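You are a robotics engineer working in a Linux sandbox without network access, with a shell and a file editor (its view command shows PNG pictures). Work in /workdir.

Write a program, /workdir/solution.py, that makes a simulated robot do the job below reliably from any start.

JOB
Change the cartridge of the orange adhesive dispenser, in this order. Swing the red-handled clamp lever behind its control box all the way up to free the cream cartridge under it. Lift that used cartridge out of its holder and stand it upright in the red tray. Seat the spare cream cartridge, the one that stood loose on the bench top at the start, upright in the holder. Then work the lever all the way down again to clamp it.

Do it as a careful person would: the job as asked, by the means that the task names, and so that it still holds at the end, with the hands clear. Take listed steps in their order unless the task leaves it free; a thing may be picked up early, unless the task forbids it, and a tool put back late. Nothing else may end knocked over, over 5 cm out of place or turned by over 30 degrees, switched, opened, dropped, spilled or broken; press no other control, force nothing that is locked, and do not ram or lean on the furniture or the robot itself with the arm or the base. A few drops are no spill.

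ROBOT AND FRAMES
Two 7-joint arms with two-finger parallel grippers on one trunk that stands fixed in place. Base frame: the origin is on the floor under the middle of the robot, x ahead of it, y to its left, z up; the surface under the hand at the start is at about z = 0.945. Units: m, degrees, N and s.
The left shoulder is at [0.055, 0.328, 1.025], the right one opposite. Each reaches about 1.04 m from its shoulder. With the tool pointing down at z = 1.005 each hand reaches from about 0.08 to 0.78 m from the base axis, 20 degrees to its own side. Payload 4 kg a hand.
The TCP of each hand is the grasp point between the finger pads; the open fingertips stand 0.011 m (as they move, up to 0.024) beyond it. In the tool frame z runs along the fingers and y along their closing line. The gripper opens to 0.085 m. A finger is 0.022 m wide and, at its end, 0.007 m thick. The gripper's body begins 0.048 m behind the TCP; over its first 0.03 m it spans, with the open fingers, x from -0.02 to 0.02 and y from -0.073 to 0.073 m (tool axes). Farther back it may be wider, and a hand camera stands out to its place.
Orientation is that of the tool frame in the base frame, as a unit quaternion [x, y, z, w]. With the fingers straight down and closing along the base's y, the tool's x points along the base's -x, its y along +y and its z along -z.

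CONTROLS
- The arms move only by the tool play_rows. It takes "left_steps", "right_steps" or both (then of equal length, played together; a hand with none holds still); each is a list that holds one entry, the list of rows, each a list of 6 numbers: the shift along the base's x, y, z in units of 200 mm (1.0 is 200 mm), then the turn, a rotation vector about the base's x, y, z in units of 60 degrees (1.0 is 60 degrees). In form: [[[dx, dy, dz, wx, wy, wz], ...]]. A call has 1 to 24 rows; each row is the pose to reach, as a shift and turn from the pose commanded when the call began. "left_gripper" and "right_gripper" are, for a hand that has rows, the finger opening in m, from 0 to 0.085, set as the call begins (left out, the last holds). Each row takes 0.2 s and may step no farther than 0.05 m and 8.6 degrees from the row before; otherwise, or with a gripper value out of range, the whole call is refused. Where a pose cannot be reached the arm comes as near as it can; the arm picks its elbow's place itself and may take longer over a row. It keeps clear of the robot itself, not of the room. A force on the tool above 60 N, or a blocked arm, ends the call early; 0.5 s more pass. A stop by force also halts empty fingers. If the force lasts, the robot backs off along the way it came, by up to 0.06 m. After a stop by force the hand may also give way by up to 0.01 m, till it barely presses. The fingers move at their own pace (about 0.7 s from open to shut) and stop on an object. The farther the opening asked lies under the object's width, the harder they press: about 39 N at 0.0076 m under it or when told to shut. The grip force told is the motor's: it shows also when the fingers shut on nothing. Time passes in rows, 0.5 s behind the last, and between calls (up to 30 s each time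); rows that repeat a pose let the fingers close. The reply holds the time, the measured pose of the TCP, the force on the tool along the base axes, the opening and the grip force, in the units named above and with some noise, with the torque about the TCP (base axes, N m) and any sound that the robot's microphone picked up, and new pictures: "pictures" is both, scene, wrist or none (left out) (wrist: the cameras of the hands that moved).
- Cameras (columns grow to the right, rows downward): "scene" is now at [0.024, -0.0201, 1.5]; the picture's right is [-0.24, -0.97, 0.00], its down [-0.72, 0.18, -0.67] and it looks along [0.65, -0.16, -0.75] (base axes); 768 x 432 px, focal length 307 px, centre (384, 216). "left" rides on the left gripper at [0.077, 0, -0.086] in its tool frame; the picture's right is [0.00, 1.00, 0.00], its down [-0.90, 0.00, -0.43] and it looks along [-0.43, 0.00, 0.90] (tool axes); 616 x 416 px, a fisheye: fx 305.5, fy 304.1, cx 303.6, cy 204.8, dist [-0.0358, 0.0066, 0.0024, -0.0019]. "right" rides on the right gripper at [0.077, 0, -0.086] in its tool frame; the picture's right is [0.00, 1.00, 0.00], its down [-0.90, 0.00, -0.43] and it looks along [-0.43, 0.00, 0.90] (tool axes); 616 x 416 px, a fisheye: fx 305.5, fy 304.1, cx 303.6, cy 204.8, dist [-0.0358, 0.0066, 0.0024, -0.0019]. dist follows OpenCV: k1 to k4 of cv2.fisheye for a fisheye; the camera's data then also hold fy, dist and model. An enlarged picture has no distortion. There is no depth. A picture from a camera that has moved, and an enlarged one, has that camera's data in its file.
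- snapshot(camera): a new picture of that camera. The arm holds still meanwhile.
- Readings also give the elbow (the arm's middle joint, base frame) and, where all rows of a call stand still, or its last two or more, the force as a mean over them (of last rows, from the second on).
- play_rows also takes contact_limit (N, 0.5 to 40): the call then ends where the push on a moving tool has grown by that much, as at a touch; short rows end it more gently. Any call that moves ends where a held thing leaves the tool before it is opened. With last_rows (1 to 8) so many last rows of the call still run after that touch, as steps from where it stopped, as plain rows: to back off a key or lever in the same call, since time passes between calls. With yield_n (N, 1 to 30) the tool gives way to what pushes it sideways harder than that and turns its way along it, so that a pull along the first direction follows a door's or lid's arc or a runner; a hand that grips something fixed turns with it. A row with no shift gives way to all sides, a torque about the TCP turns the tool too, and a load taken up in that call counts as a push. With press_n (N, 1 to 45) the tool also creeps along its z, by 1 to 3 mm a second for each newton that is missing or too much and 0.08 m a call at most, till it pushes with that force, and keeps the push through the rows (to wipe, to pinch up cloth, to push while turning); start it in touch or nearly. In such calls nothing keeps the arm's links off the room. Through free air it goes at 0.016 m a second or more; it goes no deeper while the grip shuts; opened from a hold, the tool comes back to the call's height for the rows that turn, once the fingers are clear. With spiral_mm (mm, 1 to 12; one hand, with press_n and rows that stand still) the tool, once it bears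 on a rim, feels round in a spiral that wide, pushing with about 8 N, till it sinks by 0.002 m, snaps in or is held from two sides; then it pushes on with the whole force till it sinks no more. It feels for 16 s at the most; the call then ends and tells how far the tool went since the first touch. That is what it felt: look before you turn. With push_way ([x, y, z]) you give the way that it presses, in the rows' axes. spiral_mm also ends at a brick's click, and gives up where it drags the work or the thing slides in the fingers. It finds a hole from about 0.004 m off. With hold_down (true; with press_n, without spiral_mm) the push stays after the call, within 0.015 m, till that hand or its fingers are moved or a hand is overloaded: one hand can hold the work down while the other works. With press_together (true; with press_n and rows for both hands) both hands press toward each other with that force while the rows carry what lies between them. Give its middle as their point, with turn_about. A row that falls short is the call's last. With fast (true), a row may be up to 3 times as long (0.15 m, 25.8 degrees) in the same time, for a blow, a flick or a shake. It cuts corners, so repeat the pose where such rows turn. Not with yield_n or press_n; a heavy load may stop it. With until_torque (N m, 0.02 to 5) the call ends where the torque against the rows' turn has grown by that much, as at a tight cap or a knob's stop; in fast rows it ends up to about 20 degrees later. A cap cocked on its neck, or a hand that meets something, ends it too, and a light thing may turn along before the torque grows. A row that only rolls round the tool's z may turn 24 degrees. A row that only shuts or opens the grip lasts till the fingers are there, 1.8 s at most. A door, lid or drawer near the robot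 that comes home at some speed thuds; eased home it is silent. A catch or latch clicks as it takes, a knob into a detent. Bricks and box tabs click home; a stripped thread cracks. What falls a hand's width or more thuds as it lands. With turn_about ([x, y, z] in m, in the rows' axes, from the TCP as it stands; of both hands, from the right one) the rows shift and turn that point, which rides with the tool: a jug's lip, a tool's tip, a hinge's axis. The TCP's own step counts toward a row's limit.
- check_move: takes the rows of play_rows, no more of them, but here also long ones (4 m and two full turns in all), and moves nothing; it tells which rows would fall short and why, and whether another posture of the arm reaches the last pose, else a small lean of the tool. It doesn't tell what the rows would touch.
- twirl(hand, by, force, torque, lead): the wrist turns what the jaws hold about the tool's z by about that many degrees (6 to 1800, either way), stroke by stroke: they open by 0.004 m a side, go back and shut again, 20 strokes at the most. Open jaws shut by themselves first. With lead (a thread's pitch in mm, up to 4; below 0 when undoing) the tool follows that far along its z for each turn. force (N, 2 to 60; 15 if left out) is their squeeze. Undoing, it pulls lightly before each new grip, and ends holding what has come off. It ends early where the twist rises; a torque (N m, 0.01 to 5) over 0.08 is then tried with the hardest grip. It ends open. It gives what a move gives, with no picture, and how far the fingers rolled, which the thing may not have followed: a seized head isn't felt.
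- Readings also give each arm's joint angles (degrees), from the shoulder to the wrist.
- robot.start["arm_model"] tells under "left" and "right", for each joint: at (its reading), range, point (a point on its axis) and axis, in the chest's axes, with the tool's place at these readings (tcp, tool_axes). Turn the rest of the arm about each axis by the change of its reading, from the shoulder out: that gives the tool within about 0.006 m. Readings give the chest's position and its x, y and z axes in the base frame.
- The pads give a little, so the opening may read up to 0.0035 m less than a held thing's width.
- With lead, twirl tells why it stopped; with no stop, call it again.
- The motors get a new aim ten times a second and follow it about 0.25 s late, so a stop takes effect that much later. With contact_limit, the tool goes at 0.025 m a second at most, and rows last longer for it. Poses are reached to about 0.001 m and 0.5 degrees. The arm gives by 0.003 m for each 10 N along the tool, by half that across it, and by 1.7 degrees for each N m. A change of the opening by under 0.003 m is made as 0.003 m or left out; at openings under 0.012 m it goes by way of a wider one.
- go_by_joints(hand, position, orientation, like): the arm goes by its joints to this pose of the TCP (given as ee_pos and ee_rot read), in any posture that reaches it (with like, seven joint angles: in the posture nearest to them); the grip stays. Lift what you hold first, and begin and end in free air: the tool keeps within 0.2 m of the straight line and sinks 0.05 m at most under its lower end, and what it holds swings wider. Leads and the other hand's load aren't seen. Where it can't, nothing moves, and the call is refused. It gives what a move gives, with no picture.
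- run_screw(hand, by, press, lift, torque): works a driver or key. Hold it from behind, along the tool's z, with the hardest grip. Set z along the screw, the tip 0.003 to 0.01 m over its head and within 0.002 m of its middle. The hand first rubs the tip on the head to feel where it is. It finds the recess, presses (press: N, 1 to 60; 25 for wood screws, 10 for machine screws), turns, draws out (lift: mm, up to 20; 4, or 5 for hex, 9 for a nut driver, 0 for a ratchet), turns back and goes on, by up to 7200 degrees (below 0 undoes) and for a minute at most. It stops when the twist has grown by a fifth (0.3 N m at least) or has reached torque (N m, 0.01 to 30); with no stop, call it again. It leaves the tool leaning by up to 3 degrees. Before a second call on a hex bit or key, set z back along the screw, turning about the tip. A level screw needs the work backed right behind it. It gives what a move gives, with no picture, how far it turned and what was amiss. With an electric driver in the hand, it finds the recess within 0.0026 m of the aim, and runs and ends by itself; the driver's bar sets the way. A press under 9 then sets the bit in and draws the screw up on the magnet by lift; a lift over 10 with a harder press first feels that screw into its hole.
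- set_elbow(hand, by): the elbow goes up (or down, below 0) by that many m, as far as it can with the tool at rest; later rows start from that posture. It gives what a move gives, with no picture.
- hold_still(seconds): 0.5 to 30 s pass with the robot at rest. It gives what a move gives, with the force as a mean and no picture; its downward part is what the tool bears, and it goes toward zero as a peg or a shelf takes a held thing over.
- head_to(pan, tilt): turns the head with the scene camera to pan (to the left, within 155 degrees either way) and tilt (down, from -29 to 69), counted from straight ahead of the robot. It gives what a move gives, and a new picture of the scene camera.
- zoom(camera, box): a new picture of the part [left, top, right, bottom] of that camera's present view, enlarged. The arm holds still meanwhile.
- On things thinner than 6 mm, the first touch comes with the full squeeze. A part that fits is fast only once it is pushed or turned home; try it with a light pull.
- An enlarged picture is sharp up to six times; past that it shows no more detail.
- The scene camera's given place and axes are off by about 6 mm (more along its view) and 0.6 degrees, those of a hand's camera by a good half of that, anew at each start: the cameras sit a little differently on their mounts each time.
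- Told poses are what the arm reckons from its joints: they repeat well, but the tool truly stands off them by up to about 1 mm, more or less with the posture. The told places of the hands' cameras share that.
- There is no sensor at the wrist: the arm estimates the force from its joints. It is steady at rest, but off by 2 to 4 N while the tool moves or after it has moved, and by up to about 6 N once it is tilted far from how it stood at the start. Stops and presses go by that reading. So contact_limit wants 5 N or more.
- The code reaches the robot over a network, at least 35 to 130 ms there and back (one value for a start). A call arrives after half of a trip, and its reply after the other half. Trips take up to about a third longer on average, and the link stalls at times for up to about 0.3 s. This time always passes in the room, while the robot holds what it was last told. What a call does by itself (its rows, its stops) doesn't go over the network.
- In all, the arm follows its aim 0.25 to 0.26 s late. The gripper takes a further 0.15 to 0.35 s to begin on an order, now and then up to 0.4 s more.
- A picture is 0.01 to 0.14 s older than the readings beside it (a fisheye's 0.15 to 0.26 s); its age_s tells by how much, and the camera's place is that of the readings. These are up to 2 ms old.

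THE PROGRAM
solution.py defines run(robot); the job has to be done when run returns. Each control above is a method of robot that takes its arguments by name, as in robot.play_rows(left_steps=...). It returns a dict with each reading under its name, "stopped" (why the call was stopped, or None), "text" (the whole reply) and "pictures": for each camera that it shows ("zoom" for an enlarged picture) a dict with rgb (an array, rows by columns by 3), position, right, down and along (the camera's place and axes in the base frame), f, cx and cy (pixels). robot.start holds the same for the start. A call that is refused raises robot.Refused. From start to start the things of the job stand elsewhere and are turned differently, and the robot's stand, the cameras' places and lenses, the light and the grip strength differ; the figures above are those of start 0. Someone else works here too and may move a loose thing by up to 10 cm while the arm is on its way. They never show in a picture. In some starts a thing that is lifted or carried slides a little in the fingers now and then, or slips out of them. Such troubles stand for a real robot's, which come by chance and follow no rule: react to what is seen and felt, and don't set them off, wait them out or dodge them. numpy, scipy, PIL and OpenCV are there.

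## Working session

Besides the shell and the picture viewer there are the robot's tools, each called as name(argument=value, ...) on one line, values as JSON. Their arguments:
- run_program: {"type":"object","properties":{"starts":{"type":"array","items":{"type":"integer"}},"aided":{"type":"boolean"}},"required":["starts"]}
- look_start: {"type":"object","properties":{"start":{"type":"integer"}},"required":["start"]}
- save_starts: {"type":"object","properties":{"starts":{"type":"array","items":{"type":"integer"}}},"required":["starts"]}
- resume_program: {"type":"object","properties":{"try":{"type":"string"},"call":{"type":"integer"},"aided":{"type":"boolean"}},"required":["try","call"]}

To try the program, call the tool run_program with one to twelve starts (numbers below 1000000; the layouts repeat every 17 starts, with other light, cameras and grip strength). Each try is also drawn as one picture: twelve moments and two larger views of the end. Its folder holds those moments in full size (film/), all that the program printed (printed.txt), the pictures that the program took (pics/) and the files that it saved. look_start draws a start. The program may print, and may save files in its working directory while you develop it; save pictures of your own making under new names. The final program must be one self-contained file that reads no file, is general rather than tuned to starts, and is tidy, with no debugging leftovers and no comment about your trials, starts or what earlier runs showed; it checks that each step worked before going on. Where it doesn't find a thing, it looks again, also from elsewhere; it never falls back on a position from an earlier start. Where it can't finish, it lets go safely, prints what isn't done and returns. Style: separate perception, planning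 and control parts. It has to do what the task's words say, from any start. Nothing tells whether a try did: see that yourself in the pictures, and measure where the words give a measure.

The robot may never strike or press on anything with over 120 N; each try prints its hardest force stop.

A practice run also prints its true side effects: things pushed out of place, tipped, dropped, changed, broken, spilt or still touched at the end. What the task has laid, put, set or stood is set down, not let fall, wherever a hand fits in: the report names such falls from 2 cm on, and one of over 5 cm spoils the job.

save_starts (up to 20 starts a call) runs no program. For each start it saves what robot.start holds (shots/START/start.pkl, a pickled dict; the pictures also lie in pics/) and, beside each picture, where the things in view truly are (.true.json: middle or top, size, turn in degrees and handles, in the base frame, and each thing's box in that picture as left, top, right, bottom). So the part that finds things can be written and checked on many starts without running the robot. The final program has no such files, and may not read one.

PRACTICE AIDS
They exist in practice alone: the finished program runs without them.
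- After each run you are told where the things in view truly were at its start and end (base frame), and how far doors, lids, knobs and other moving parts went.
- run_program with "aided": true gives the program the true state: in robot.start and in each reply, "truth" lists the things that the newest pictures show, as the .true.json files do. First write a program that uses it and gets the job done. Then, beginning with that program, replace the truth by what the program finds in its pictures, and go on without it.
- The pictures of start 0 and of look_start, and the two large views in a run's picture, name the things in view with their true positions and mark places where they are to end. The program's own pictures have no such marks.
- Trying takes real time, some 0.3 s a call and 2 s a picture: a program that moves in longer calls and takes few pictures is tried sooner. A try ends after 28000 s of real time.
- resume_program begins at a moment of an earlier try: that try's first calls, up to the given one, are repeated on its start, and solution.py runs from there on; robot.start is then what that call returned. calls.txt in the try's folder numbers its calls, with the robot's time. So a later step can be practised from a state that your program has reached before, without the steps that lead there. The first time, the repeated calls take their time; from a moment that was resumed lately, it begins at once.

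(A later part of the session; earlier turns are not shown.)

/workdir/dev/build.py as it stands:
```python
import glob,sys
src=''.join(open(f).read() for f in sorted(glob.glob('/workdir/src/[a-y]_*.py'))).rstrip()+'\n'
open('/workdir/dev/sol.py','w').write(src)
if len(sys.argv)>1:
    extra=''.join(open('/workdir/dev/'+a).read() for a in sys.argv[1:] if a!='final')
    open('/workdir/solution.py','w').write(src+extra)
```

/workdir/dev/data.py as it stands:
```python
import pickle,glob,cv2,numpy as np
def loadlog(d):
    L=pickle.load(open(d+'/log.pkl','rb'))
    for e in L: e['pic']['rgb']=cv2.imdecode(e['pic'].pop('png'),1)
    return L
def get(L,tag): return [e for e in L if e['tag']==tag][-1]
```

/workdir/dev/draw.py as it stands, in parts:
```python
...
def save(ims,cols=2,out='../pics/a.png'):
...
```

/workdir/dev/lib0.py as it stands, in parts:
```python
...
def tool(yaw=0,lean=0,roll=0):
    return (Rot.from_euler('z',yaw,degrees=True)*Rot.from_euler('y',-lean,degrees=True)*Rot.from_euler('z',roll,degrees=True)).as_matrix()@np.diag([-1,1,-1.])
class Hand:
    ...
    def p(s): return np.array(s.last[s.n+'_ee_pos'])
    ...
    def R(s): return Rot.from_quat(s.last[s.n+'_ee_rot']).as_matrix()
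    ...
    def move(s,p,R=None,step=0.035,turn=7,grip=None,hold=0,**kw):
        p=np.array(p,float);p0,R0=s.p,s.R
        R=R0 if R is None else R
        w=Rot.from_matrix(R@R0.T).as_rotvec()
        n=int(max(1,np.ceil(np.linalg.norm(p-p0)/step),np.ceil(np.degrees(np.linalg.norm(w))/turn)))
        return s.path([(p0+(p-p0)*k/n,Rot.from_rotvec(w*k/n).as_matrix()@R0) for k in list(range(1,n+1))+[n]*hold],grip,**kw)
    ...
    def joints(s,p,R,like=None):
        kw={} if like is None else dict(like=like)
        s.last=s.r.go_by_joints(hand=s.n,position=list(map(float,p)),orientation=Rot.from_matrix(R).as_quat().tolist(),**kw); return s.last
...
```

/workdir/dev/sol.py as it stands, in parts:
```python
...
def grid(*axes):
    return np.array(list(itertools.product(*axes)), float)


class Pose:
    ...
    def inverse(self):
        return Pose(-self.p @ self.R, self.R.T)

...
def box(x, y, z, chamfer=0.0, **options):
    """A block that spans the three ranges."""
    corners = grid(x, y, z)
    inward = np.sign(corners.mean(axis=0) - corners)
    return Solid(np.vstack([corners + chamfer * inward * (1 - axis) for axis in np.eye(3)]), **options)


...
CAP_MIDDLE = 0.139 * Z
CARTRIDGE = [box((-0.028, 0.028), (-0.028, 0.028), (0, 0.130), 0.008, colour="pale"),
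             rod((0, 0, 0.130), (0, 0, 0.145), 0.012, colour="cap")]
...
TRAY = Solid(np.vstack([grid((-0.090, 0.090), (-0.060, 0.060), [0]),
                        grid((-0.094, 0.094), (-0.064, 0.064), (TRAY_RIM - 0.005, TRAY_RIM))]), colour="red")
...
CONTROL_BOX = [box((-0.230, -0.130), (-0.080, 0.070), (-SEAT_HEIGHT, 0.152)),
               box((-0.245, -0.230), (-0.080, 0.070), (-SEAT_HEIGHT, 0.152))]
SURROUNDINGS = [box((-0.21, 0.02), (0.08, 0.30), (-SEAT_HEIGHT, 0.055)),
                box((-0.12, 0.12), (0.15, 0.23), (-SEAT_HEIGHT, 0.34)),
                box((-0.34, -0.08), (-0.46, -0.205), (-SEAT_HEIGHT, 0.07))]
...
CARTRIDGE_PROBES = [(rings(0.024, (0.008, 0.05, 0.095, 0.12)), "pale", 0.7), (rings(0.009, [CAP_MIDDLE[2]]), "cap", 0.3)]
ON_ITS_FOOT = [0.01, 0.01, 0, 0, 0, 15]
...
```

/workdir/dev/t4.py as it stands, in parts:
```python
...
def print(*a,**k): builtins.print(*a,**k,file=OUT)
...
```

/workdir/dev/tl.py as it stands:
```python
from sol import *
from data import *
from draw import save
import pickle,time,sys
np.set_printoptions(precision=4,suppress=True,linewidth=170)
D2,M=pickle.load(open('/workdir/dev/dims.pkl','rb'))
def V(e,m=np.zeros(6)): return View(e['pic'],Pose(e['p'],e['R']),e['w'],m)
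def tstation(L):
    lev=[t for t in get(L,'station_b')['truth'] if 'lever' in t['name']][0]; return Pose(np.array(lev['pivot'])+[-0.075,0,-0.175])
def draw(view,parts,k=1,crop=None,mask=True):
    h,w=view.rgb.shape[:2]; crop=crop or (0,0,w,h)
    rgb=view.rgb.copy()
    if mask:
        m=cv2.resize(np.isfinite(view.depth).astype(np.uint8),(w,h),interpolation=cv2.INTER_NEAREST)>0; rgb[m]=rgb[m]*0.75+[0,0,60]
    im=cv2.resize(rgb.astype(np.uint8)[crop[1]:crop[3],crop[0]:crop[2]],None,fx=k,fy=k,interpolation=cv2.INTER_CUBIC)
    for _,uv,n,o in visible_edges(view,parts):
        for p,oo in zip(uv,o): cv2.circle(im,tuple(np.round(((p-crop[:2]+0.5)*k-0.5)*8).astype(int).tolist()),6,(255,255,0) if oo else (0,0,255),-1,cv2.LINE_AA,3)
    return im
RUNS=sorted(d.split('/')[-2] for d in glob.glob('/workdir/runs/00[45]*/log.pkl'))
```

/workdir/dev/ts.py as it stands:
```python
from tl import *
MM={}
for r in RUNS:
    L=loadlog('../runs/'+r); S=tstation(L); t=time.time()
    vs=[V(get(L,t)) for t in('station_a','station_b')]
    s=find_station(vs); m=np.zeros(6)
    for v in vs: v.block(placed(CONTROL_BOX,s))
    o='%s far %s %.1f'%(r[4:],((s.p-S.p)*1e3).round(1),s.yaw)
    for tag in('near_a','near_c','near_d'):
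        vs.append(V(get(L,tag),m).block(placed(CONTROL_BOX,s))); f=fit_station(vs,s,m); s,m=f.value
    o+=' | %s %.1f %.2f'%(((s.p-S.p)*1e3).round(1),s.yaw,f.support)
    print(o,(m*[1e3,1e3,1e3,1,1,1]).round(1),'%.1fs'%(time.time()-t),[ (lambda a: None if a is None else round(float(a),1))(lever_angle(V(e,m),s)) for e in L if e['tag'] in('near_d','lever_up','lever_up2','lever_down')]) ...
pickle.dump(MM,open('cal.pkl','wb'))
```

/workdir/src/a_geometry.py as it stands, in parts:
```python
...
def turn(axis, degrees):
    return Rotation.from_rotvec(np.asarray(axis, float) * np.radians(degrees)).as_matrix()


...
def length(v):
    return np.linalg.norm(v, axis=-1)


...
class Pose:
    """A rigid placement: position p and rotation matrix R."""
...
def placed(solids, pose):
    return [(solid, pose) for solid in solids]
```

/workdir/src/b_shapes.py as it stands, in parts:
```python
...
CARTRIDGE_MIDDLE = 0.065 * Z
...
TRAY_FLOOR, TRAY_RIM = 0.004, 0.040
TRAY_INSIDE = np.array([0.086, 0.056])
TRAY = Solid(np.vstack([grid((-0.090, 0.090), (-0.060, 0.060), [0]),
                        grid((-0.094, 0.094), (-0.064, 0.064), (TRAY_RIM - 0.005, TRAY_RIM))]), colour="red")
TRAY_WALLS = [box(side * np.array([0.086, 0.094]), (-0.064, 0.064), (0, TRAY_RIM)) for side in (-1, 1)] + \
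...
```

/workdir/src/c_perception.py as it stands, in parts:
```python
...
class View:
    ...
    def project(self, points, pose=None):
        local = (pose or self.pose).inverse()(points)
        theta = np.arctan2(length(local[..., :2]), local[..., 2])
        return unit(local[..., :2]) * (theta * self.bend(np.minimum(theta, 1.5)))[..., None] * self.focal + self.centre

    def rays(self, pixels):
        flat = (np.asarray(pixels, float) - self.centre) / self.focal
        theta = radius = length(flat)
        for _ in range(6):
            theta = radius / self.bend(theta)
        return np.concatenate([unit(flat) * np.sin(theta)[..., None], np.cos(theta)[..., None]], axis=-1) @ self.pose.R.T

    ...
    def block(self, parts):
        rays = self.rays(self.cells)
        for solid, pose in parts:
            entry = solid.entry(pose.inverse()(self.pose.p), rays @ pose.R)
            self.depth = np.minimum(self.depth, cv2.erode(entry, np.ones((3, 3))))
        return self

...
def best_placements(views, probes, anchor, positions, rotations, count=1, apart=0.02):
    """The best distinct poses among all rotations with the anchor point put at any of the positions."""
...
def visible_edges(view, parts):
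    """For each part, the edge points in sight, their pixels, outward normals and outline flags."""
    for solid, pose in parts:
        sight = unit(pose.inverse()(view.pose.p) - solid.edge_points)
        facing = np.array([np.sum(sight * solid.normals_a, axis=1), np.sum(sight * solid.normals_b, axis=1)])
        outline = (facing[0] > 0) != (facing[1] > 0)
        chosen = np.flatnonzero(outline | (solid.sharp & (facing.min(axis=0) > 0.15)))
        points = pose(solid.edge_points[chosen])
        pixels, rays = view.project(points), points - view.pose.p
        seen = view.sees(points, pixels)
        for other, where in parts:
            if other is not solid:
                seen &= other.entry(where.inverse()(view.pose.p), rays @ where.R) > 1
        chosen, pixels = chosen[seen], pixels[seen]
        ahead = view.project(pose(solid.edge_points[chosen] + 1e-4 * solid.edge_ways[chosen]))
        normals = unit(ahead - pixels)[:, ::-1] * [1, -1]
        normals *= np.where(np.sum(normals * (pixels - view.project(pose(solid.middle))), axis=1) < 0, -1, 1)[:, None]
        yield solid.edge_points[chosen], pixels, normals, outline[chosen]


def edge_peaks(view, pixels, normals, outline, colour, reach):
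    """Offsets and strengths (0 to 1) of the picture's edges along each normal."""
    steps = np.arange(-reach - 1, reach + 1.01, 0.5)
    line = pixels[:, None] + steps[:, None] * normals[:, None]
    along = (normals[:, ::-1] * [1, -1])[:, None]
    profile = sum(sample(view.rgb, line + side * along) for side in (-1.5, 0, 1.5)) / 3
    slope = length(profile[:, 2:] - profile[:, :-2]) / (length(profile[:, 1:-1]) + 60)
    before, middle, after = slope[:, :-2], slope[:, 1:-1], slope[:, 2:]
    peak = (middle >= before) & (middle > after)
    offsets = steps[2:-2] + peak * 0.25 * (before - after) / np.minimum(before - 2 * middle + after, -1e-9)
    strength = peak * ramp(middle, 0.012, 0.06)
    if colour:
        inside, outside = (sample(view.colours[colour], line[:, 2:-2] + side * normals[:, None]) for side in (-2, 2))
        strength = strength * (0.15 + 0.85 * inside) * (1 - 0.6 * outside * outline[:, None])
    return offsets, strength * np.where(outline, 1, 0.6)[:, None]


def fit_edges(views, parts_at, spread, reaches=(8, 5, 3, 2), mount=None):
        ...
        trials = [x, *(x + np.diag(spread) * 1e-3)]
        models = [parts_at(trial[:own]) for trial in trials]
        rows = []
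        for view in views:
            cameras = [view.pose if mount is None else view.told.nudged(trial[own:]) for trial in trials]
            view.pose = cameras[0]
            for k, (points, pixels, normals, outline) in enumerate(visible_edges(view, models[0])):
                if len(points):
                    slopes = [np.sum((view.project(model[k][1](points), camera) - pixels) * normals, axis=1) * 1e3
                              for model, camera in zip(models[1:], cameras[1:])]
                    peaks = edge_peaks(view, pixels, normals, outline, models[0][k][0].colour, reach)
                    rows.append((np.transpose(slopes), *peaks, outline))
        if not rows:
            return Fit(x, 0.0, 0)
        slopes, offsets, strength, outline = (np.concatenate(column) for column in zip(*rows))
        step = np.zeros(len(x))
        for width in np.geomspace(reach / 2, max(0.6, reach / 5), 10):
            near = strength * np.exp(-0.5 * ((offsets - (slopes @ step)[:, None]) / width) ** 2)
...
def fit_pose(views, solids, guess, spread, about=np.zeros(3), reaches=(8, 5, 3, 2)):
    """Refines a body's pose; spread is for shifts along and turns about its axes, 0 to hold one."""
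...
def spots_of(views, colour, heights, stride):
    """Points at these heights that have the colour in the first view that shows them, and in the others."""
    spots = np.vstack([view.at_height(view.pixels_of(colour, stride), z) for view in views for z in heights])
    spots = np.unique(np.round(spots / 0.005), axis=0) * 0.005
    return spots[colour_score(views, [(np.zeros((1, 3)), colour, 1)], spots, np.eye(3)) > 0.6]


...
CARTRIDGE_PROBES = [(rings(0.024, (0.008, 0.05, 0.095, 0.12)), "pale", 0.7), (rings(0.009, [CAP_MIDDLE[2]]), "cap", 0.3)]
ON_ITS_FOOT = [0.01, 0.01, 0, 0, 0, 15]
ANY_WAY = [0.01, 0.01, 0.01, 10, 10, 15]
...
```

```bash
cd /workdir/dev; cat > tv.py <<'E'
from tl import *
MM=pickle.load(open('cal.pkl','rb')); ims=[]
for r,tag in[('005_start0','bench'),('004_start4','used_placed'),('005_start2','used_placed'),('005_start1','used_placed')]:
    L=loadlog('../runs/'+r); s,m=MM[r]; e=get(L,tag); v=V(e,m).block(placed(CONTROL_BOX,s))
    tr=[x for x in e['truth'] if 'parts tray' in x['name']][0]; T=Pose([*tr['centre'][:2],.86],turn(Z,tr['yaw']+90))
    f=fit_pose([v],[TRAY],T,[0.015, 0.015, 0, 0, 0, 8]); print(r,f.support,f.points,f.value.p-T.p)
    ims.append(draw(v,placed([TRAY],T),1.5,(100,0,520,330)))
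    sp=spots_of([v],'cap',[.86+.139],3); G=best_placements([v],CARTRIDGE_PROBES,CAP_MIDDLE,sp,[np.eye(3)],8,0.025)
    c=min([x for x in e['truth'] if 'cartridge' in x['name']],key=lambda x:length(np.array(x['centre'])-T.p))
    print([((g.p-c['centre'])[:2]*1e3).round() for g in G])
    g=Pose(np.array(c['centre'])-[0,0,.0725],turn(Z,c['yaw'])); f=fit_pose([v],CARTRIDGE,Pose([*g.p[:2],.86],g.R),ON_ITS_FOOT); print(f.support,f.points)
    ims.append(cv2.resize((np.dstack([v.colours[k] for k in('red','cap','pale')])*255).astype(np.uint8)[0:330,100:520],None,fx=1.5,fy=1.5))
save(ims[0::2][:3]+ims[1::2][:3],3)
E
python tv.py
```

```text
005_start0 0.49142806331316624 160 [-0.0012 -0.0027  0.    ]
[array([ 2., -2.]), array([42.,  3.])]
0.8643109823406978 262
004_start4 0.45518190223252974 223 [-0.0004  0.0039  0.    ]
[array([6., 3.])]
0.4811662329898306 258
005_start2 0.3653480488803314 223 [-0.0025  0.0004  0.    ]
[array([1., 1.])]
0.518951876311827 258
005_start1 0.3553359972766969 208 [-0.0021 -0.0006  0.    ]
[array([7., 5.]), array([-13., -10.])]
0.6857376301891134 258
```

View /workdir/pics/a.png

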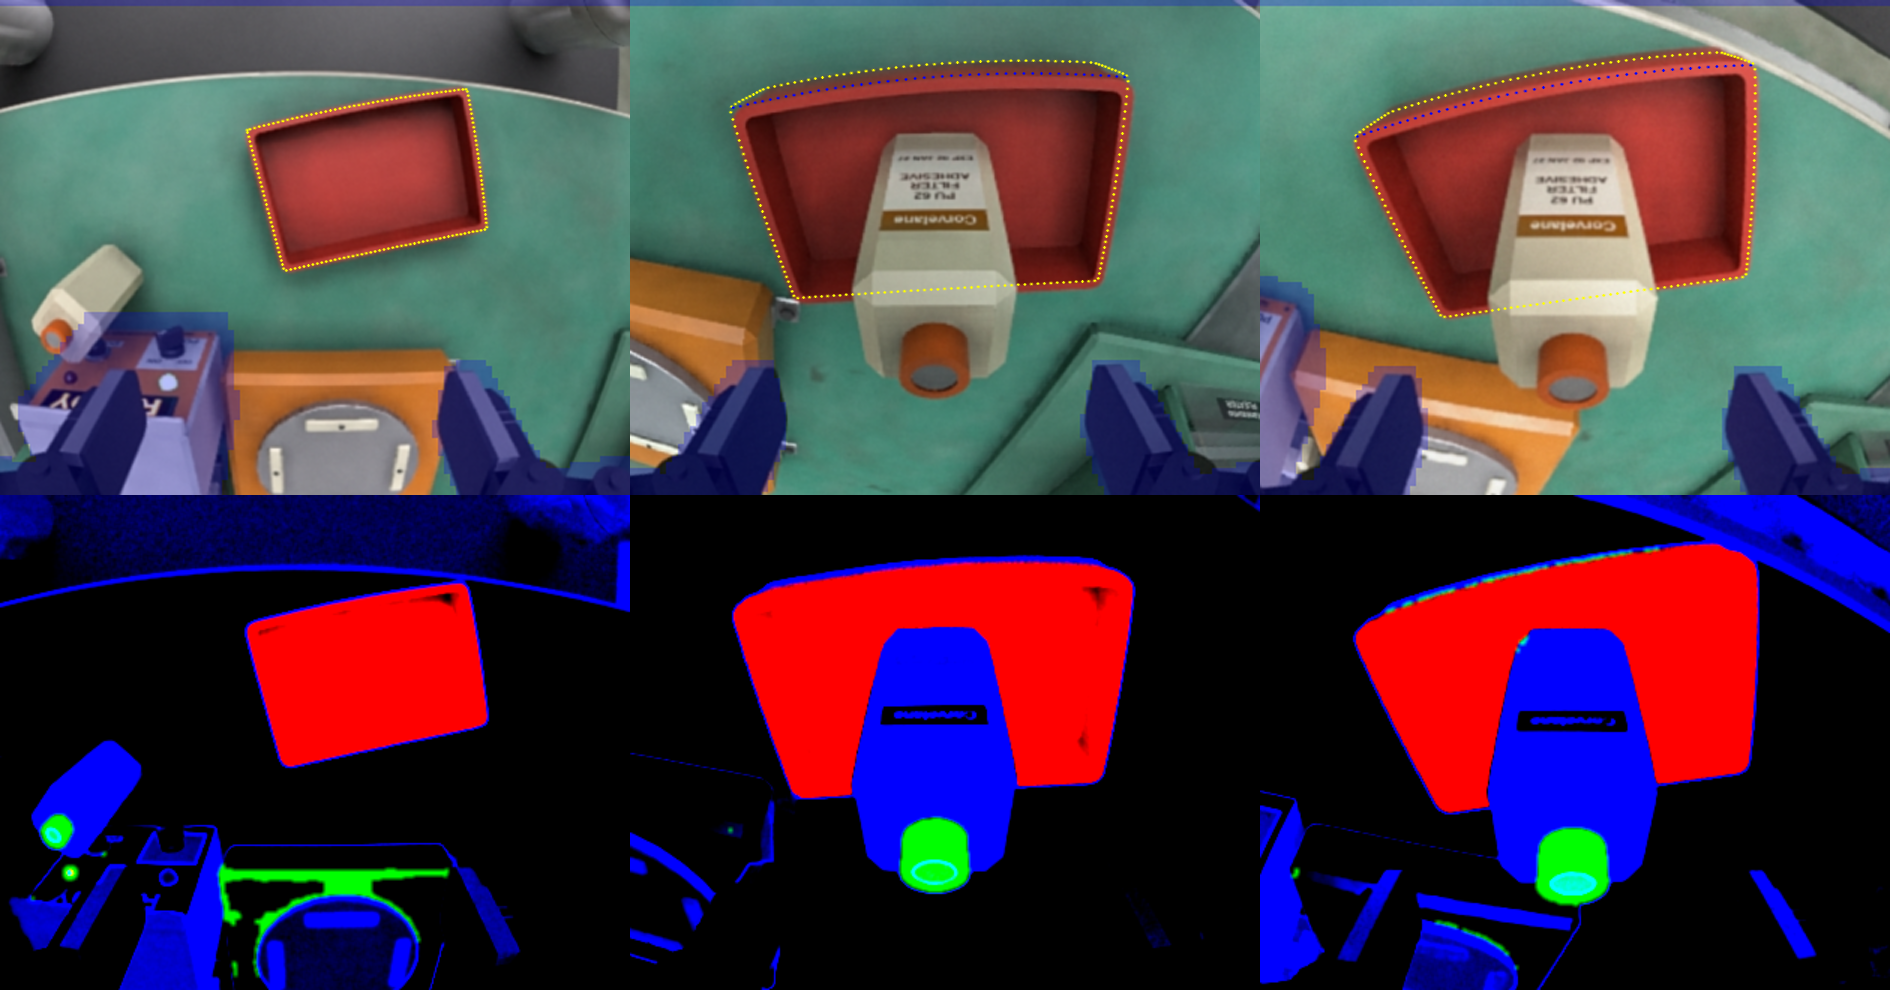

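```bash
cd /workdir/src; python - <<'E'
s=open('b_shapes.py').read()
s=s.replace('grid((-0.094, 0.094), (-0.064, 0.064), (TRAY_RIM - 0.005, TRAY_RIM))','grid((-0.096, 0.096), (-0.066, 0.066), (TRAY_RIM - 0.005, TRAY_RIM))')
s=s.replace('grid((-0.090, 0.090), (-0.060, 0.060), [0])','grid((-0.093, 0.093), (-0.063, 0.063), [0])')
s=s.replace('''TRAY_WALLS = [box(side * np.array([0.086, 0.094]), (-0.064, 0.064), (0, TRAY_RIM)) for side in (-1, 1)] + \\
             [box((-0.094, 0.094), side * np.array([0.056, 0.064]), (0, TRAY_RIM)) for side in (-1, 1)]''','''TRAY_WALLS = [box(side * np.array([0.088, 0.096]), (-0.066, 0.066), (0, TRAY_RIM)) for side in (-1, 1)] + \\
             [box((-0.096, 0.096), side * np.array([0.058, 0.066]), (0, TRAY_RIM)) for side in (-1, 1)]''')
open('b_shapes.py','w').write(s)
s=open('c_perception.py').read()
s=s.replace('''    """For each part, the edge points in sight, their pixels, outward normals and outline flags."""''','''    """For each part, the edge points in sight, their pixels, outward normals and outline flags.

    The normals are longer than a pixel for near points, where a small error shows as a large one.
    """''')
s=s.replace('''        yield solid.edge_points[chosen], pixels, normals, outline[chosen]''','''        yield solid.edge_points[chosen], pixels, normals * np.clip(0.22 / length(rays[seen]), 1, 3)[:, None], outline[chosen]''')
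s=s.replace('''                    slopes = [np.sum((view.project(model[k][1](points), camera) - pixels) * normals, axis=1) * 1e3
''','''                    gauge = 1e3 * normals / length(normals)[:, None] ** 2
                    slopes = [np.sum((view.project(model[k][1](points), camera) - pixels) * gauge, axis=1)
''')
s=s.replace('ON_ITS_FOOT = [0.01, 0.01, 0, 0, 0, 15]','ON_ITS_FOOT = [0.01, 0.01, 0.002, 0, 0, 15]')
s=s.rstrip()+'''


def find_grip(view, expected):
    """The held cartridge's pose in the tool frame, which may have slid or swung from the expected one; or None."""
    def fit_from(shift, slide, pitch):
        guess = view.tool @ Pose(shift * X, turn(Y, pitch)) @ expected @ Pose(-slide * Z)
        return fit_pose([view], CARTRIDGE, guess, [0.006, 0.006, 0.01, 5, 5, 5], CARTRIDGE_MIDDLE, (10, 6, 4, 2))

    fit = fit_from(0, 0, 0)
    if fit.support < 0.75:
        starts = grid((-0.008, 0, 0.008), (-0.008, 0.008, 0.02), (-20, -10, 0, 10, 20))
        fit = max([fit, *(fit_from(*start) for start in starts)], key=lambda fit: fit.support)
    return view.tool.inverse() @ fit.value if fit.support > 0.5 else None


'''
open('c_perception.py','w').write(s)
E
cd ../dev; python build.py; python ts.py | cut -c1-110; python tt.py; cat > th.py <<'E'
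from tl import *
import sol
MM=pickle.load(open('cal.pkl','rb')); ims=[]
DOWN=np.diag([-1,1,-1.])
for r in RUNS:
    L=loadlog('../runs/'+r); s,m=MM[r]; o=r[4:]
    G0=Pose([0,0,.110 if r<'005' else .104],turn(Y,-20)@DOWN).inverse()
    for e in L:
        if e['tag'].split('_')[-1] not in('high','mid','tray','over') or e['w']<0.05: continue
        v=V(e,m); t=time.time(); sup=[]
        fp=sol.fit_pose
        def spy(*a,**k):
            f=fp(*a,**k); sup.append(f.support); return f
        sol.fit_pose=spy; g=find_grip(v,G0); sol.fit_pose=fp
        c=min([x for x in e['truth'] if 'cartridge' in x['name']],key=lambda x:length(np.array(x['centre'])-e['p']))
        if g is None: o+=' None %.2f'%max(sup); continue
        P=v.tool@g; d=(P(0.0725*Z)-c['centre'])*1e3; sl=(g.p-G0.p)*1e3
        o+=' | %d,%d,%d t%.0f/%d s%.0f %.2f%s'%(*d.round(),P.tilt,c['tilt'],length(sl),max(sup),'*' if len(sup)>1 else '')
    print(o)
E
python th.py
```

```text
start15 far [ 6.  -4.3 -2.9] -0.2 | [ 2.3 -1.2 -1.3] -0.2 0.80 [ 2.8 -0.2 -3.   0.2 -0.   0.2] 2.0s [-0.0, 100
start4 far [-1.6 -0.2 -0.9] 0.3 | [3.1 0.  0.8] -0.2 0.79 [ 2.2  2.6  3.7 -0.  -0.7  0.3] 2.2s [0.1, 97.3, 97.
start5 far [ 0.2 -1.9  1.7] -0.4 | [-0.2  0.  -0.9] -0.2 0.78 [-0.5 -0.5  2.3  0.2  0.2 -0.1] 2.1s [-0.1, 100.
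start0 far [ 1.2 -3.6 -3.4] -0.0 | [ 0.7 -0.5 -1.9] -0.2 0.78 [ 3.4  1.5 -1.4  0.1  0.1 -0.2] 1.5s [-0.0, 100.
start1 far [ 1.  -3.2  1.9] -0.0 | [ 0.9 -0.4 -1.7] -0.1 0.76 [ 2.3 -3.2  2.2 -0.1  0.2  0.1] 2.5s [-0.0, 100.
start14 far [ 3.  -2.4  2.1] -0.2 | [ 0.8 -0.2 -1.7] -0.1 0.72 [ 0.7 -2.3  1.6  0.2  0.1 -0.1] 1.5s [-0.1, 100
start2 far [-2.5  1.9  1.5] -0.2 | [ 0.2  0.1 -0.3] -0.1 0.75 [-3.3  1.6  3.2 -0.   0.3 -0.1] 1.9s [-0.1, 100.
start3 far [ 3.7 -4.3  4.7] -0.0 | [ 1.7 -1.4 -1.5] -0.2 0.78 [ 3.8 -5.2  1.9  0.3 -0.1 -0. ] 1.5s [-0.1, 100.
start6 far [2.1 0.8 0.1] 0.0 | [ 1.5 -0.1 -2.5] -0.1 0.79 [ 0.  -2.1  0.9  0.1 -0.2 -0.4] 2.1s [-0.0, 100.2]
start7 far [ 5.3 -5.1 -0.6] -0.2 | [ 0.7 -0.3 -1.6] -0.1 0.79 [ 2.9 -3.4 -2.7  0.2  0.2  0. ] 1.6s [-0.1, 100.
start8 far [ 3.6 -0.2  2.6] 0.0 | [ 0.6  0.1 -1.7] 0.0 0.79 [ 0.4 -5.1  1.1 -0.  -0.  -0. ] 2.3s [-0.0, 100.3]
bench tray 3/-0 2/-0 1/0 1/0 1/0 1/0 0/0 2/-0 1/-0 1/-0 0/0
bench cart 3/-0 3/-1 0/-0 1/0 1/-1 1/0 1/-1 2/0 1/-1 1/-0 0/-1
used_tray_far tray 9/0 9/-0 2/1 1/0 7/0 1/-0 0/0 4/2 6/-0 2/-0
used_tray tray 12/0 3/-0 0/0 0/0 1/0 1/-0 0/0 2/0 1/-0 1/-0
used_placed tray 5/0 9/-0 1/0 1/0 1/0 1/-0 0/0 None 1/-0 1/-0
used_placed cart 3/-1+2/0 3/-0 0/0 1/0+4/27 1/-0 1/-0+1/0 0/0 1/0+6/29 8/-43 1/-0+5/28
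bench2 tray 8/0 2/-0 0/0 1/0 1/0 1/-0 1/0 1/-0 1/-0 1/-0
bench2 cart 3/0+1/0 2/1+3/-1 0/-0+2/1 0/-0+1/-0 0/-1+2/1 0/-1+1/-1 1/1 1/0+2/0 1/-1+2/1 1/-1+1/1
spare_far cart 2/0+3/1 2/-1 1/-0+2/1 0/-0 1/-1 0/-0 1/-0 1/0+2/0 1/-1 0/-0
spare_pre cart 2/0+2/1 2/-1 0/-0 0/-0 0/-0 1/-0 1/-0 1/0 1/-0 0/-0
start15 | 2,-1,-2 t1/1 s6 0.88 | 2,-1,-2 t1/1 s7 0.87 | 3,0,-2 t2/2 s15 0.92* | 2,-1,-1 t1/1 s3 0.84 | 1,-1,-1 t1/1 s2 0.82 | 2,-1,-2 t0/0 s3 0.76
start4 | 1,0,1 t1/0 s4 0.82 | 2,0,-1 t1/0 s3 0.82 | 2,2,0 t1/1 s4 0.82 | 1,0,-1 t1/0 s3 0.90 | 2,0,1 t0/0 s3 0.78 | 2,0,1 t0/0 s3 0.80
start5 | 0,0,-1 t1/1 s2 0.85 | 0,0,-1 t1/1 s2 0.82 | 0,0,-1 t0/0 s2 0.83 | -1,0,-1 t0/0 s2 0.82 | 0,0,-2 t0/0 s2 0.82 | 0,0,-1 t1/2 s10 0.85*
start0 | 0,-1,-2 t0/0 s3 0.87 | 0,0,-2 t0/0 s4 0.79 | 0,0,-3 t0/0 s4 0.80 | 0,1,-2 t0/0 s3 0.84 | 1,0,-2 t0/0 s3 0.81 | 0,0,-2 t0/0 s3 0.76
start1 | 0,0,-2 t1/0 s3 0.82 | 1,0,-1 t2/2 s8 0.78 | 0,-1,-2 t0/0 s14 0.87* | 0,-1,-2 t0/0 s3 0.86 | 0,0,-2 t0/1 s4 0.79 | 0,0,-2 t0/0 s3 0.76
start14 | 0,-1,-2 t1/1 s9 0.89 | 1,0,-2 t1/1 s9 0.91 | 1,0,-3 t1/1 s8 0.90 | 0,-1,-3 t1/1 s9 0.85* | 0,0,-2 t1/1 s17 0.88* | 0,0,-2 t1/1 s17 0.85*
start2 | 0,0,-1 t1/0 s1 0.84 | 0,0,-1 t1/0 s1 0.85 | 0,0,-1 t0/0 s1 0.87 | 0,0,0 t1/1 s2 0.85 | 0,0,-1 t0/0 s3 0.81 | 0,0,-1 t1/1 s3 0.81
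start3 | 1,-1,-1 t0/0 s3 0.85 | 1,-1,-1 t0/0 s3 0.82 | 1,0,-2 t0/0 s3 0.83 | 1,0,-1 t0/0 s3 0.80 | 1,-1,-2 t0/0 s2 0.80 | 1,-1,-2 t0/0 s3 0.77
start6 | 1,0,-3 t0/0 s4 0.86 | 1,1,-3 t1/0 s5 0.81 | 0,0,-2 t0/0 s4 0.83 | 1,0,-3 t0/0 s4 0.89
start7 | 0,0,-2 t0/0 s1 0.86 | 1,0,-2 t0/0 s2 0.80 | 0,0,-2 t0/0 s2 0.81 | 0,0,-1 t1/1 s3 0.72* | 1,-1,-2 t0/0 s3 0.81 | 1,0,-2 t0/0 s3 0.75
start8
```

```bash
cd /workdir/src; python - <<'E'
s=open('c_perception.py').read()
s=s.replace('''/ (length(profile[:, 1:-1]) + 60)''','''/ (ndimage.maximum_filter1d(length(profile), 13)[:, 1:-1] + 40)''')
open('c_perception.py','w').write(s)
E
cd ../dev; python build.py; python ts.py | cut -c1-100; cat > tv.py <<'E'
from tl import *
MM=pickle.load(open('cal.pkl','rb')); ims=[]
for r,tag in[('005_start2','station_a'),('005_start2','station_b'),('005_start0','spare_far'),('005_start2','near_b'),('005_start2','near_c'),('005_start1','used_tray_far')]:
    L=loadlog('../runs/'+r); s,m=MM[r]; e=get(L,tag); v=V(e,m); v.depth[:]=np.inf
    ims.append(draw(v,placed(CONTROL_BOX+SURROUNDINGS,s),1.45,mask=False))
save(ims,2)
E
python tv.py
```

```text
start15 far [ 6.3 -4.4 -3.4] -0.2 | [ 2.3 -1.2 -1.3] -0.2 0.81 [ 2.9 -0.  -3.5  0.2 -0.   0.2] 1.9s 
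start4 far [-1.6  0.3 -1.3] 0.3 | [2.9 0.1 1.1] -0.1 0.79 [ 2.2  2.9  2.9  0.  -0.7  0.3] 2.1s [0.1,
start5 far [ 0.5 -1.9  1.3] -0.4 | [-0.4  0.1 -0.5] -0.1 0.79 [-0.3 -0.1  1.4  0.2  0.2 -0.1] 2.1s [
start0 far [ 1.3 -3.6 -3.7] -0.0 | [ 0.6 -0.5 -1.6] -0.2 0.79 [ 3.5  1.8 -2.1  0.1  0.1 -0.2] 1.5s [
start1 far [ 1.2 -3.2  1.6] -0.1 | [ 0.8 -0.3 -1.3] -0.1 0.78 [ 2.5 -2.8  1.3 -0.   0.2  0.1] 2.5s [
start14 far [ 2.9 -1.9  1.8] -0.2 | [ 0.6 -0.1 -1.3] -0.1 0.73 [ 0.9 -1.8  0.7  0.2  0.1 -0.1] 1.6s 
start2 far [-2.6  2.2  1. ] -0.2 | [0.  0.1 0.1] -0.1 0.76 [-3.1  2.   2.4 -0.   0.2 -0.1] 1.9s [-0.
start3 far [ 3.6 -4.1  4.3] -0.0 | [ 1.6 -1.3 -1.1] -0.2 0.80 [ 3.9 -4.8  1.1  0.4 -0.2 -0. ] 1.6s [
start6 far [ 2.2  0.9 -0.1] 0.0 | [ 1.4 -0.1 -2.2] -0.1 0.80 [ 0.2 -1.9  0.2  0.1 -0.2 -0.4] 2.2s [-
start7 far [ 5.4 -5.1 -1. ] -0.2 | [ 0.6 -0.3 -1.3] -0.1 0.80 [ 3.1 -3.2 -3.6  0.2  0.2  0. ] 1.7s [
start8 far [ 3.7 -0.2  2.5] 0.0 | [ 0.5  0.1 -1.5] -0.0 0.80 [ 0.5 -4.9  0.4 -0.  -0.  -0. ] 2.5s [0
```

View /workdir/pics/a.png

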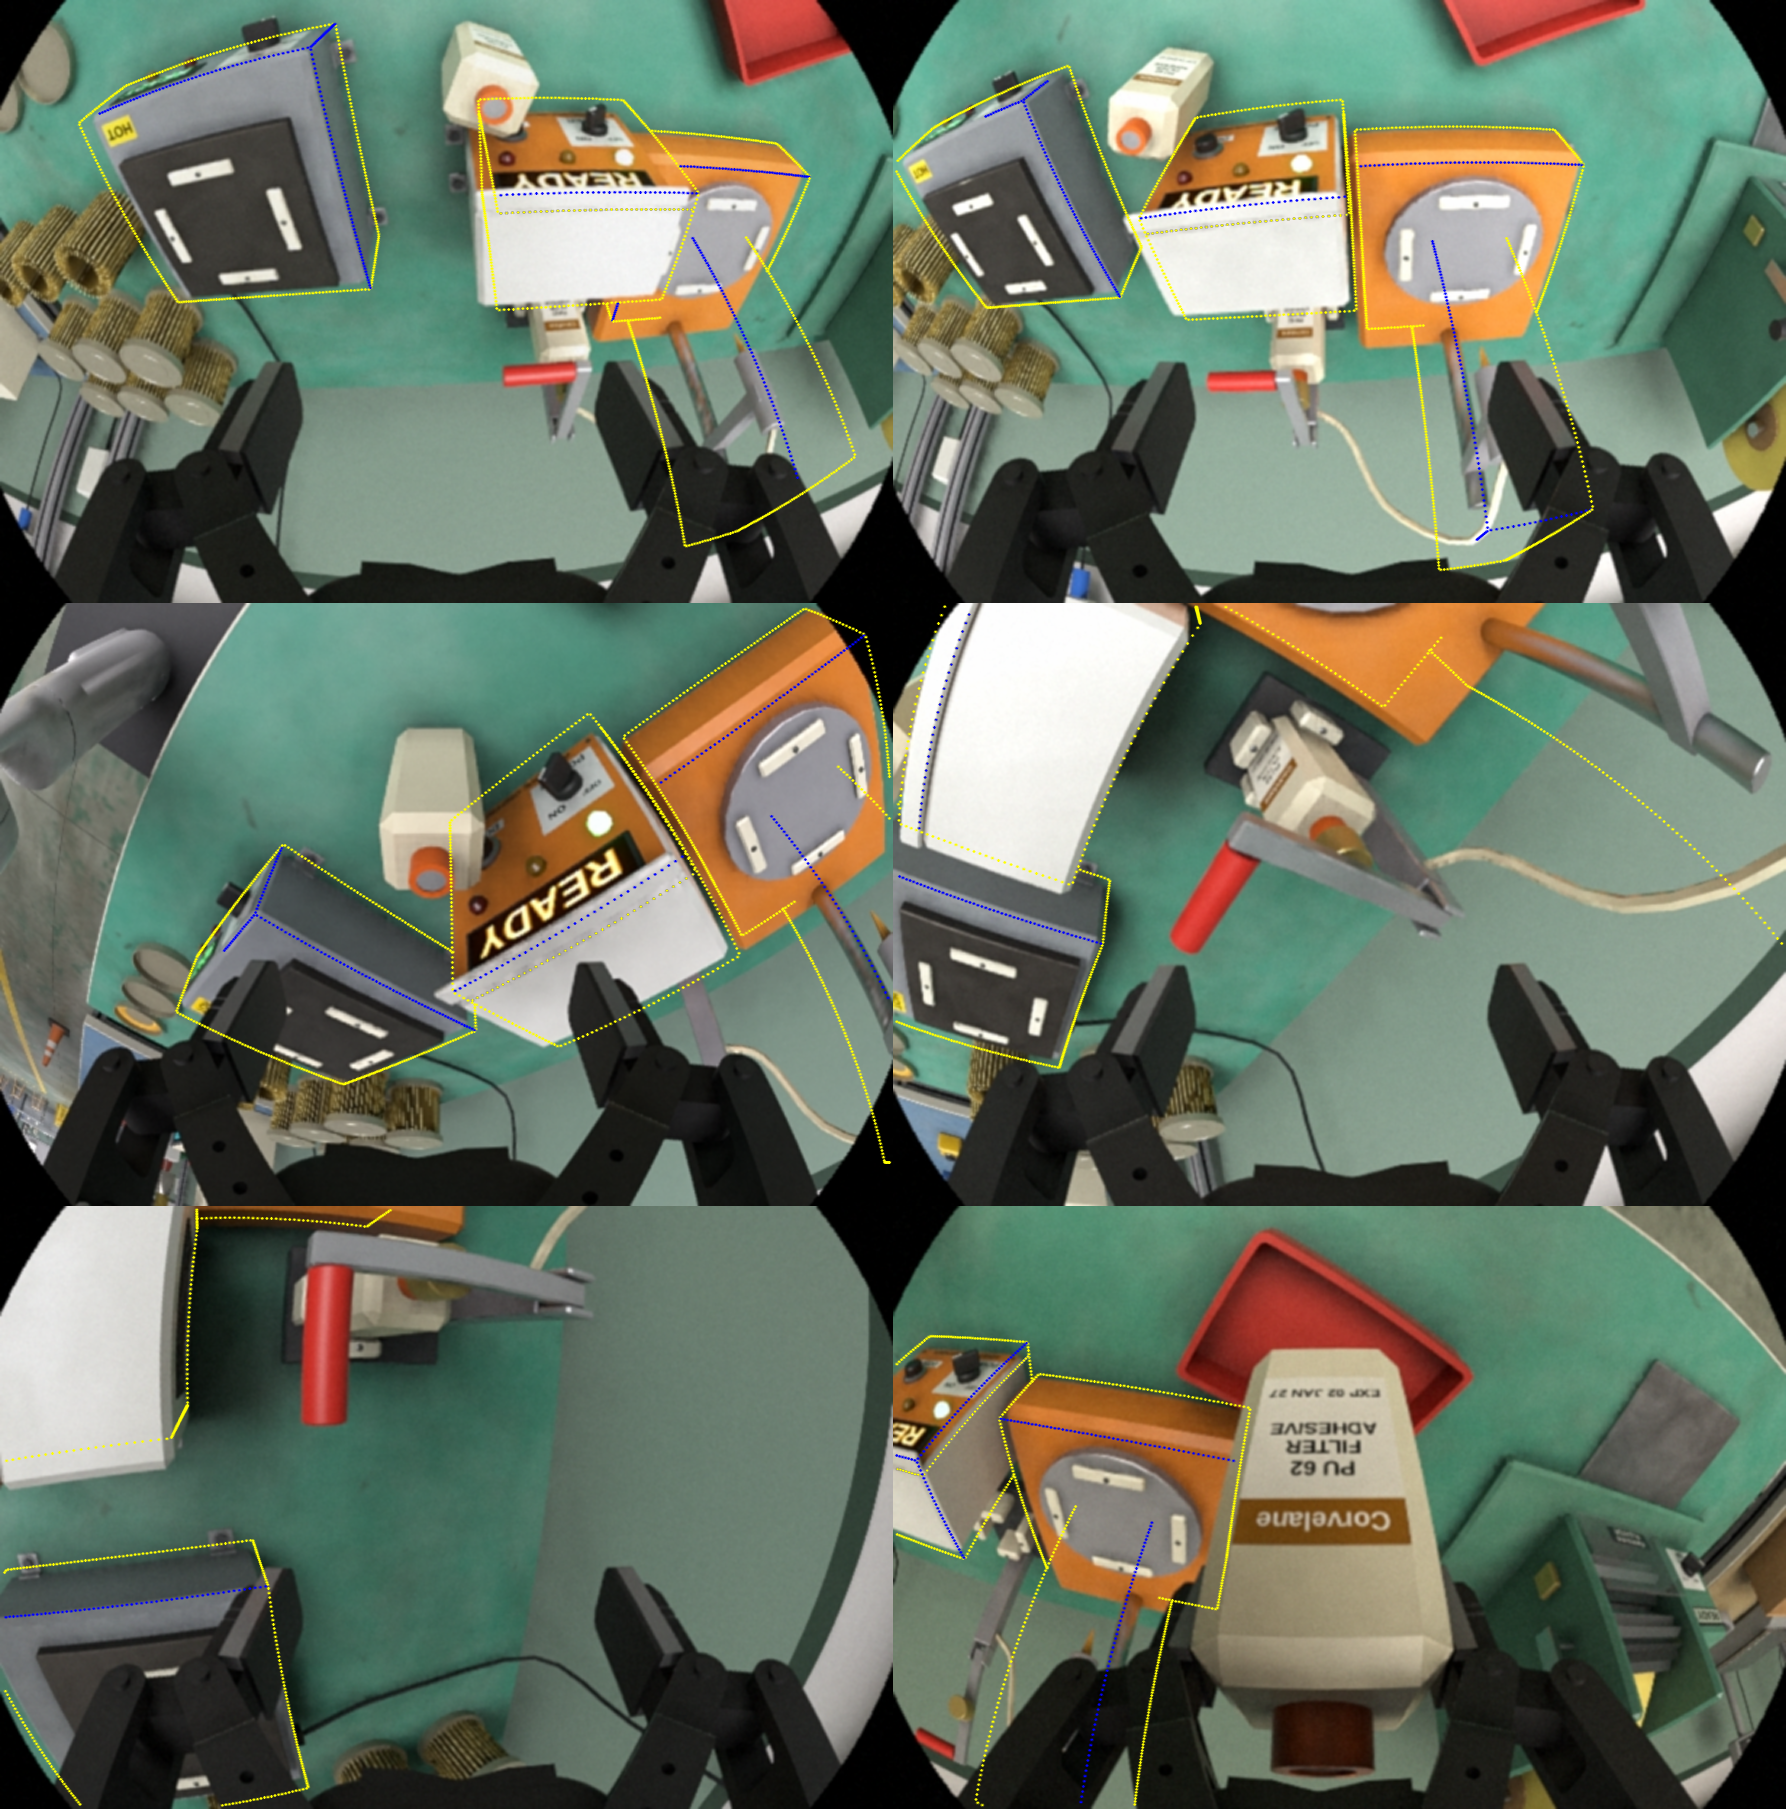

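```bash
cd /workdir; cat > dev/t5.py <<'E'
def run(robot):
    L=Hand(robot,'left'); H=Hand(robot,'right')
    L.move(L.p+[0,0,0.10]); L.move([0.2,0.58,1.25],tool(30,10))
    H.move(H.p+[0,0,0.09])
    H.joints([0.36,-0.22,1.21],tool(-10,10),like=[20,5,0,85,10,80,140])
    def chk(tag,poses,full=False):
        rows=[list(map(float,np.r_[(np.array(p)-H.p)/0.2,Rot.from_matrix(R@H.R.T).as_rotvec(degrees=True)/60])) for p,R in poses]
        r=robot.check_move(right_steps=[rows])
        print(tag,{k:v for k,v in r.items() if k not in('truth',)} if full else r['text'][:330])
    chk('ok',[([0.4,-0.1,1.2],tool(0,20))],True)
    chk('far',[([0.4,-0.1,1.2],tool(0,20)),([0.9,-0.1,1.2],tool(0,20)),([0.4,-0.1,1.2],tool(0,20))],True)
    chk('spin-',[([0.35,-0.1,1.15],tool(-a,0)) for a in range(30,361,30)])
    chk('spin+',[([0.35,-0.1,1.15],tool(a,0)) for a in range(10,121,10)])
    chk('head',[([x,0,1.17],tool(0,20)) for x in np.arange(0.3,0.1,-0.02)])
    chk('lean',[([0.35,-0.05,1.0],tool(0,a)) for a in range(30,100,10)])
    chk('lean45',[([0.35,-0.05,1.0],tool(45,a,-180*min(1,a/30))) for a in range(10,100,10)])
    chk('lean80',[([0.3,0.05,0.96],tool(80,a,-180*min(1,a/30))) for a in range(10,100,10)])
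    chk('lean80b',[([0.3,0.05,0.96],tool(80,a,-0)) for a in range(10,100,10)])
    chk('lean-60',[([0.3,-0.1,0.96],tool(-60,a,0)) for a in range(10,100,10)])
E
cat dev/lib0.py dev/t5.py > solution.py; python - <<'E'
import pickle
print({tuple(pickle.load(open(f'/workdir/shots/{i}/start.pkl','rb'))['chest position']) for i in range(17)})
print({(tuple(round(x,2) for x in s['right_ee_pos']),tuple(round(x,2) for x in s['left_ee_pos'])) for s in [pickle.load(open(f'/workdir/shots/{i}/start.pkl','rb')) for i in range(17)]})
s=pickle.load(open(f'/workdir/shots/0/start.pkl','rb')); print(s['arm_model']['right'])
E
```

```text
{(0.0, -0.0, 1.0247), (-0.0001, 0.0001, 1.0248), (0.0001, -0.0002, 1.0247), (-0.0001, 0.0001, 1.0249), (-0.0, 0.0, 1.0249), (-0.0, 0.0001, 1.0247), (0.0, 0.0001, 1.0248), (0.0001, 0.0001, 1.0247), (0.0, -0.0002, 1.0248), (-0.0001, 0.0, 1.0247), (0.0, -0.0001, 1.0247), (0.0001, 0.0001, 1.0248), (0.0001, -0.0, 1.0247), (0.0001, -0.0001, 1.0246), (0.0001, 0.0, 1.0248), (-0.0002, 0.0002, 1.0248)}
{((0.37, -0.34, 1.13), (0.37, 0.34, 1.13)), ((0.37, -0.34, 1.13), (0.37, 0.33, 1.13)), ((0.37, -0.33, 1.13), (0.37, 0.34, 1.13)), ((0.37, -0.33, 1.13), (0.37, 0.33, 1.13))}
{'at': [-108.33, -18.67, -79.29, 89.85, -18.61, 93.55, -151.71], 'range': [[-175.0, 175.0], [-126.0, 126.0], [-175.0, 175.0], [2.0, 145.0], [-175.0, 175.0], [-117.0, 117.0], [-175.0, 175.0]], 'point': [[0.06, -0.33, -0.1284], [0.0549, -0.3283, 0.0], [0.07, -0.2624, 0.1993], [0.0942, -0.1932, 0.3966], [0.2801, -0.287, 0.4075], [0.3732, -0.3372, 0.4141], [0.3736, -0.3365, 0.2466]], 'axis': [[0.0, 0.0, 1.0], [0.9492, -0.3145, 0.0], [-0.1007, -0.3038, -0.9474], [0.4692, 0.8252, -0.3145], [-0.8776, 0.4754, -0.0619], [0.4761, 0.8794, 0.0042], [-0.002, -0.0037, 1.0]], 'slides': [False, False, False, False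, False, False, False], 'tcp': [0.3739, -0.3359, 0.1046], 'tool_axes': [[-1.0, 0.0024, -0.002], [0.0024, 1.0, 0.0037], [0.002, 0.0037, -1.0]]}
```

run_program(starts=[0], aided=true)

```text
start 0: the program ran to its end; ended at 22 s after 14 calls; force stops 0; side effects: none; picture: runs/006_start0/film.png
truly, at the start (base frame, m): adhesive coupling lever middle [0.644, -0.133, 1.05], turned to 100.1 degrees (shut 0.0, open 103.0); adhesive cartridge middle [0.66, -0.12, 0.953], turned -90.0 degrees; hold tray top [0.264, 0.093, 0.864], turned -167.0 degrees; adhesive cartridge middle [0.363, -0.163, 0.932], turned 44.0 degrees; adhesive holder top [0.66, -0.12, 0.88], turned -90.0 degrees; curing plate heat dial middle [0.309, -0.38, 0.902], turned to -0.0 degrees (shut 0.0, open 180.0); adhesive dispenser dose button middle [0.42, -0.175, 0.915], slid to -0.0 (shut 0.0, open 0.005); adhesive dispenser power switch middle [0.419, -0.095, 0.908], turned to 90.0 degrees (shut 0.0, open 90.0); pleating machine crank middle [0.53, 0.615, 1.026], turned to 0.0 degrees (shut 0.0, open 360.0); parts tray middle [0.264, 0.093, 0.88], turned -167.0 degrees; adhesive turntable middle [0.56, 0.07, 0.929], turned to 0.0 degrees (shut 0.0, open 360.0); pleating roller carriage middle [0.53, 0.63, 0.938], slid to -0.0 (shut 0.0, open 0.012); pleating roller middle [0.53, 0.63, 0.938], turned to 0.0 degrees (shut 0.0, open 360.0); filter end cap middle [0.29, -0.649, 0.867], turned 90.0 degrees; pleat pack middle [0.491, -0.691, 0.915], turned 90.0 degrees
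truly, at the end (base frame, m): adhesive coupling lever middle [0.644, -0.133, 1.05], turned to 100.1 degrees (shut 0.0, open 103.0); adhesive cartridge middle [0.66, -0.12, 0.953], turned -90.0 degrees; hold tray top [0.264, 0.093, 0.864], turned -167.0 degrees; adhesive cartridge middle [0.363, -0.163, 0.932], turned 44.0 degrees; adhesive holder top [0.66, -0.12, 0.88], turned -90.0 degrees; adhesive dispenser dose button middle [0.42, -0.175, 0.915], slid to -0.0 (shut 0.0, open 0.005); adhesive dispenser power switch middle [0.419, -0.095, 0.908], turned to 90.0 degrees (shut 0.0, open 90.0); curing plate heat dial middle [0.309, -0.38, 0.902], turned to -0.0 degrees (shut 0.0, open 180.0); pleating machine crank middle [0.53, 0.615, 1.026], turned to 0.0 degrees (shut 0.0, open 360.0)
truly, parts that move: adhesive coupling lever turns from 0 (shut) to 103 (open) degrees: 100.1 at the start, 100.1 to 100.1 on the way, 100.1 at the end; curing plate heat dial turns from 0 (shut) to 180 (open) degrees: -0 at the start, -0 to -0 on the way, -0 at the end; adhesive dispenser dose button slides from 0 (shut) to 5 (open) mm: -0 at the start, -0 to -0 on the way, -0 at the end; adhesive dispenser power switch turns from 0 (shut) to 90 (open) degrees: 90 at the start, 90 to 90 on the way, 90 at the end; pleating machine crank turns from 0 (shut) to 360 (open) degrees: 0 at the start, 0 to 0 on the way, 0 at the end; adhesive turntable turns from 0 (shut) to 360 (open) degrees: 0 at the start, 0 to 0 on the way, 0 at the end; pleating roller carriage slides from 0 (shut) to 12 (open) mm: -0 at the start, -0 to -0 on the way, -0 at the end; pleating roller turns from 0 (shut) to 360 (open) degrees: 0 at the start, 0 to 0 on the way, 0 at the end
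ok {'stopped': None, 'text': 'every row is in reach', 'every row is in reach': '', 'pictures': {}}
far {'stopped': None, 'text': 'right hand would fall short: row 2, 3 (row 2: joint 4 at its end (1 is at the shoulder); short by 0.211 m and 0.0 degrees; another posture of the arm reaches the last pose)', 'right hand would fall short': 'row 2, 3 (row 2: joint 4 at its end (1 is at the shoulder); short by 0.211 m and 0.0 degrees; another posture of the arm reaches the last pose)', 'pictures': {}}
spin- right hand would fall short: row 7, 8, 9 (row 7: joint 6, 7 at its end (1 is at the shoulder); short by 0.001 m and 58.0 degrees; another posture of the arm reaches the last pose)
spin+ right hand would fall short: row 10, 11, 12 (row 10: joint 6, 7 at its end (1 is at the shoulder); short by 0.002 m and 11.0 degrees; another posture of the arm reaches the last pose)
head right hand would fall short: row 9, 10 (row 9: the arm would meet the robot's body; short by 0.008 m and 0.0 degrees; no clear posture reaches the last pose from here; it does with the tool turned by [-10.0, 11.0, -4.0] degrees about the base axes)
lean every row is in reach
lean45 right hand would fall short: row 6, 7, 8, 9 (row 6: joint 4 at its end (1 is at the shoulder); short by 0.001 m and 12.0 degrees; no clear posture reaches the last pose from here)
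lean80 right hand would fall short: row 7, 8, 9 (row 7: joint 4 at its end (1 is at the shoulder); short by 0.0 m and 10.0 degrees; no clear posture reaches the last pose from here; it does with the tool turned by [0.0, 0.0, 15.0] degrees about the base axes)
lean80b right hand would fall short: row 7, 8, 9 (row 7: joint 4, 7 at its end (1 is at the shoulder); short by 0.001 m and 10.0 degrees; no clear posture reaches the last pose from here; it does with the tool turned by [-10.0, 2.0, 11.0] degrees about the base axes)
lean-60 every row is in reach
```

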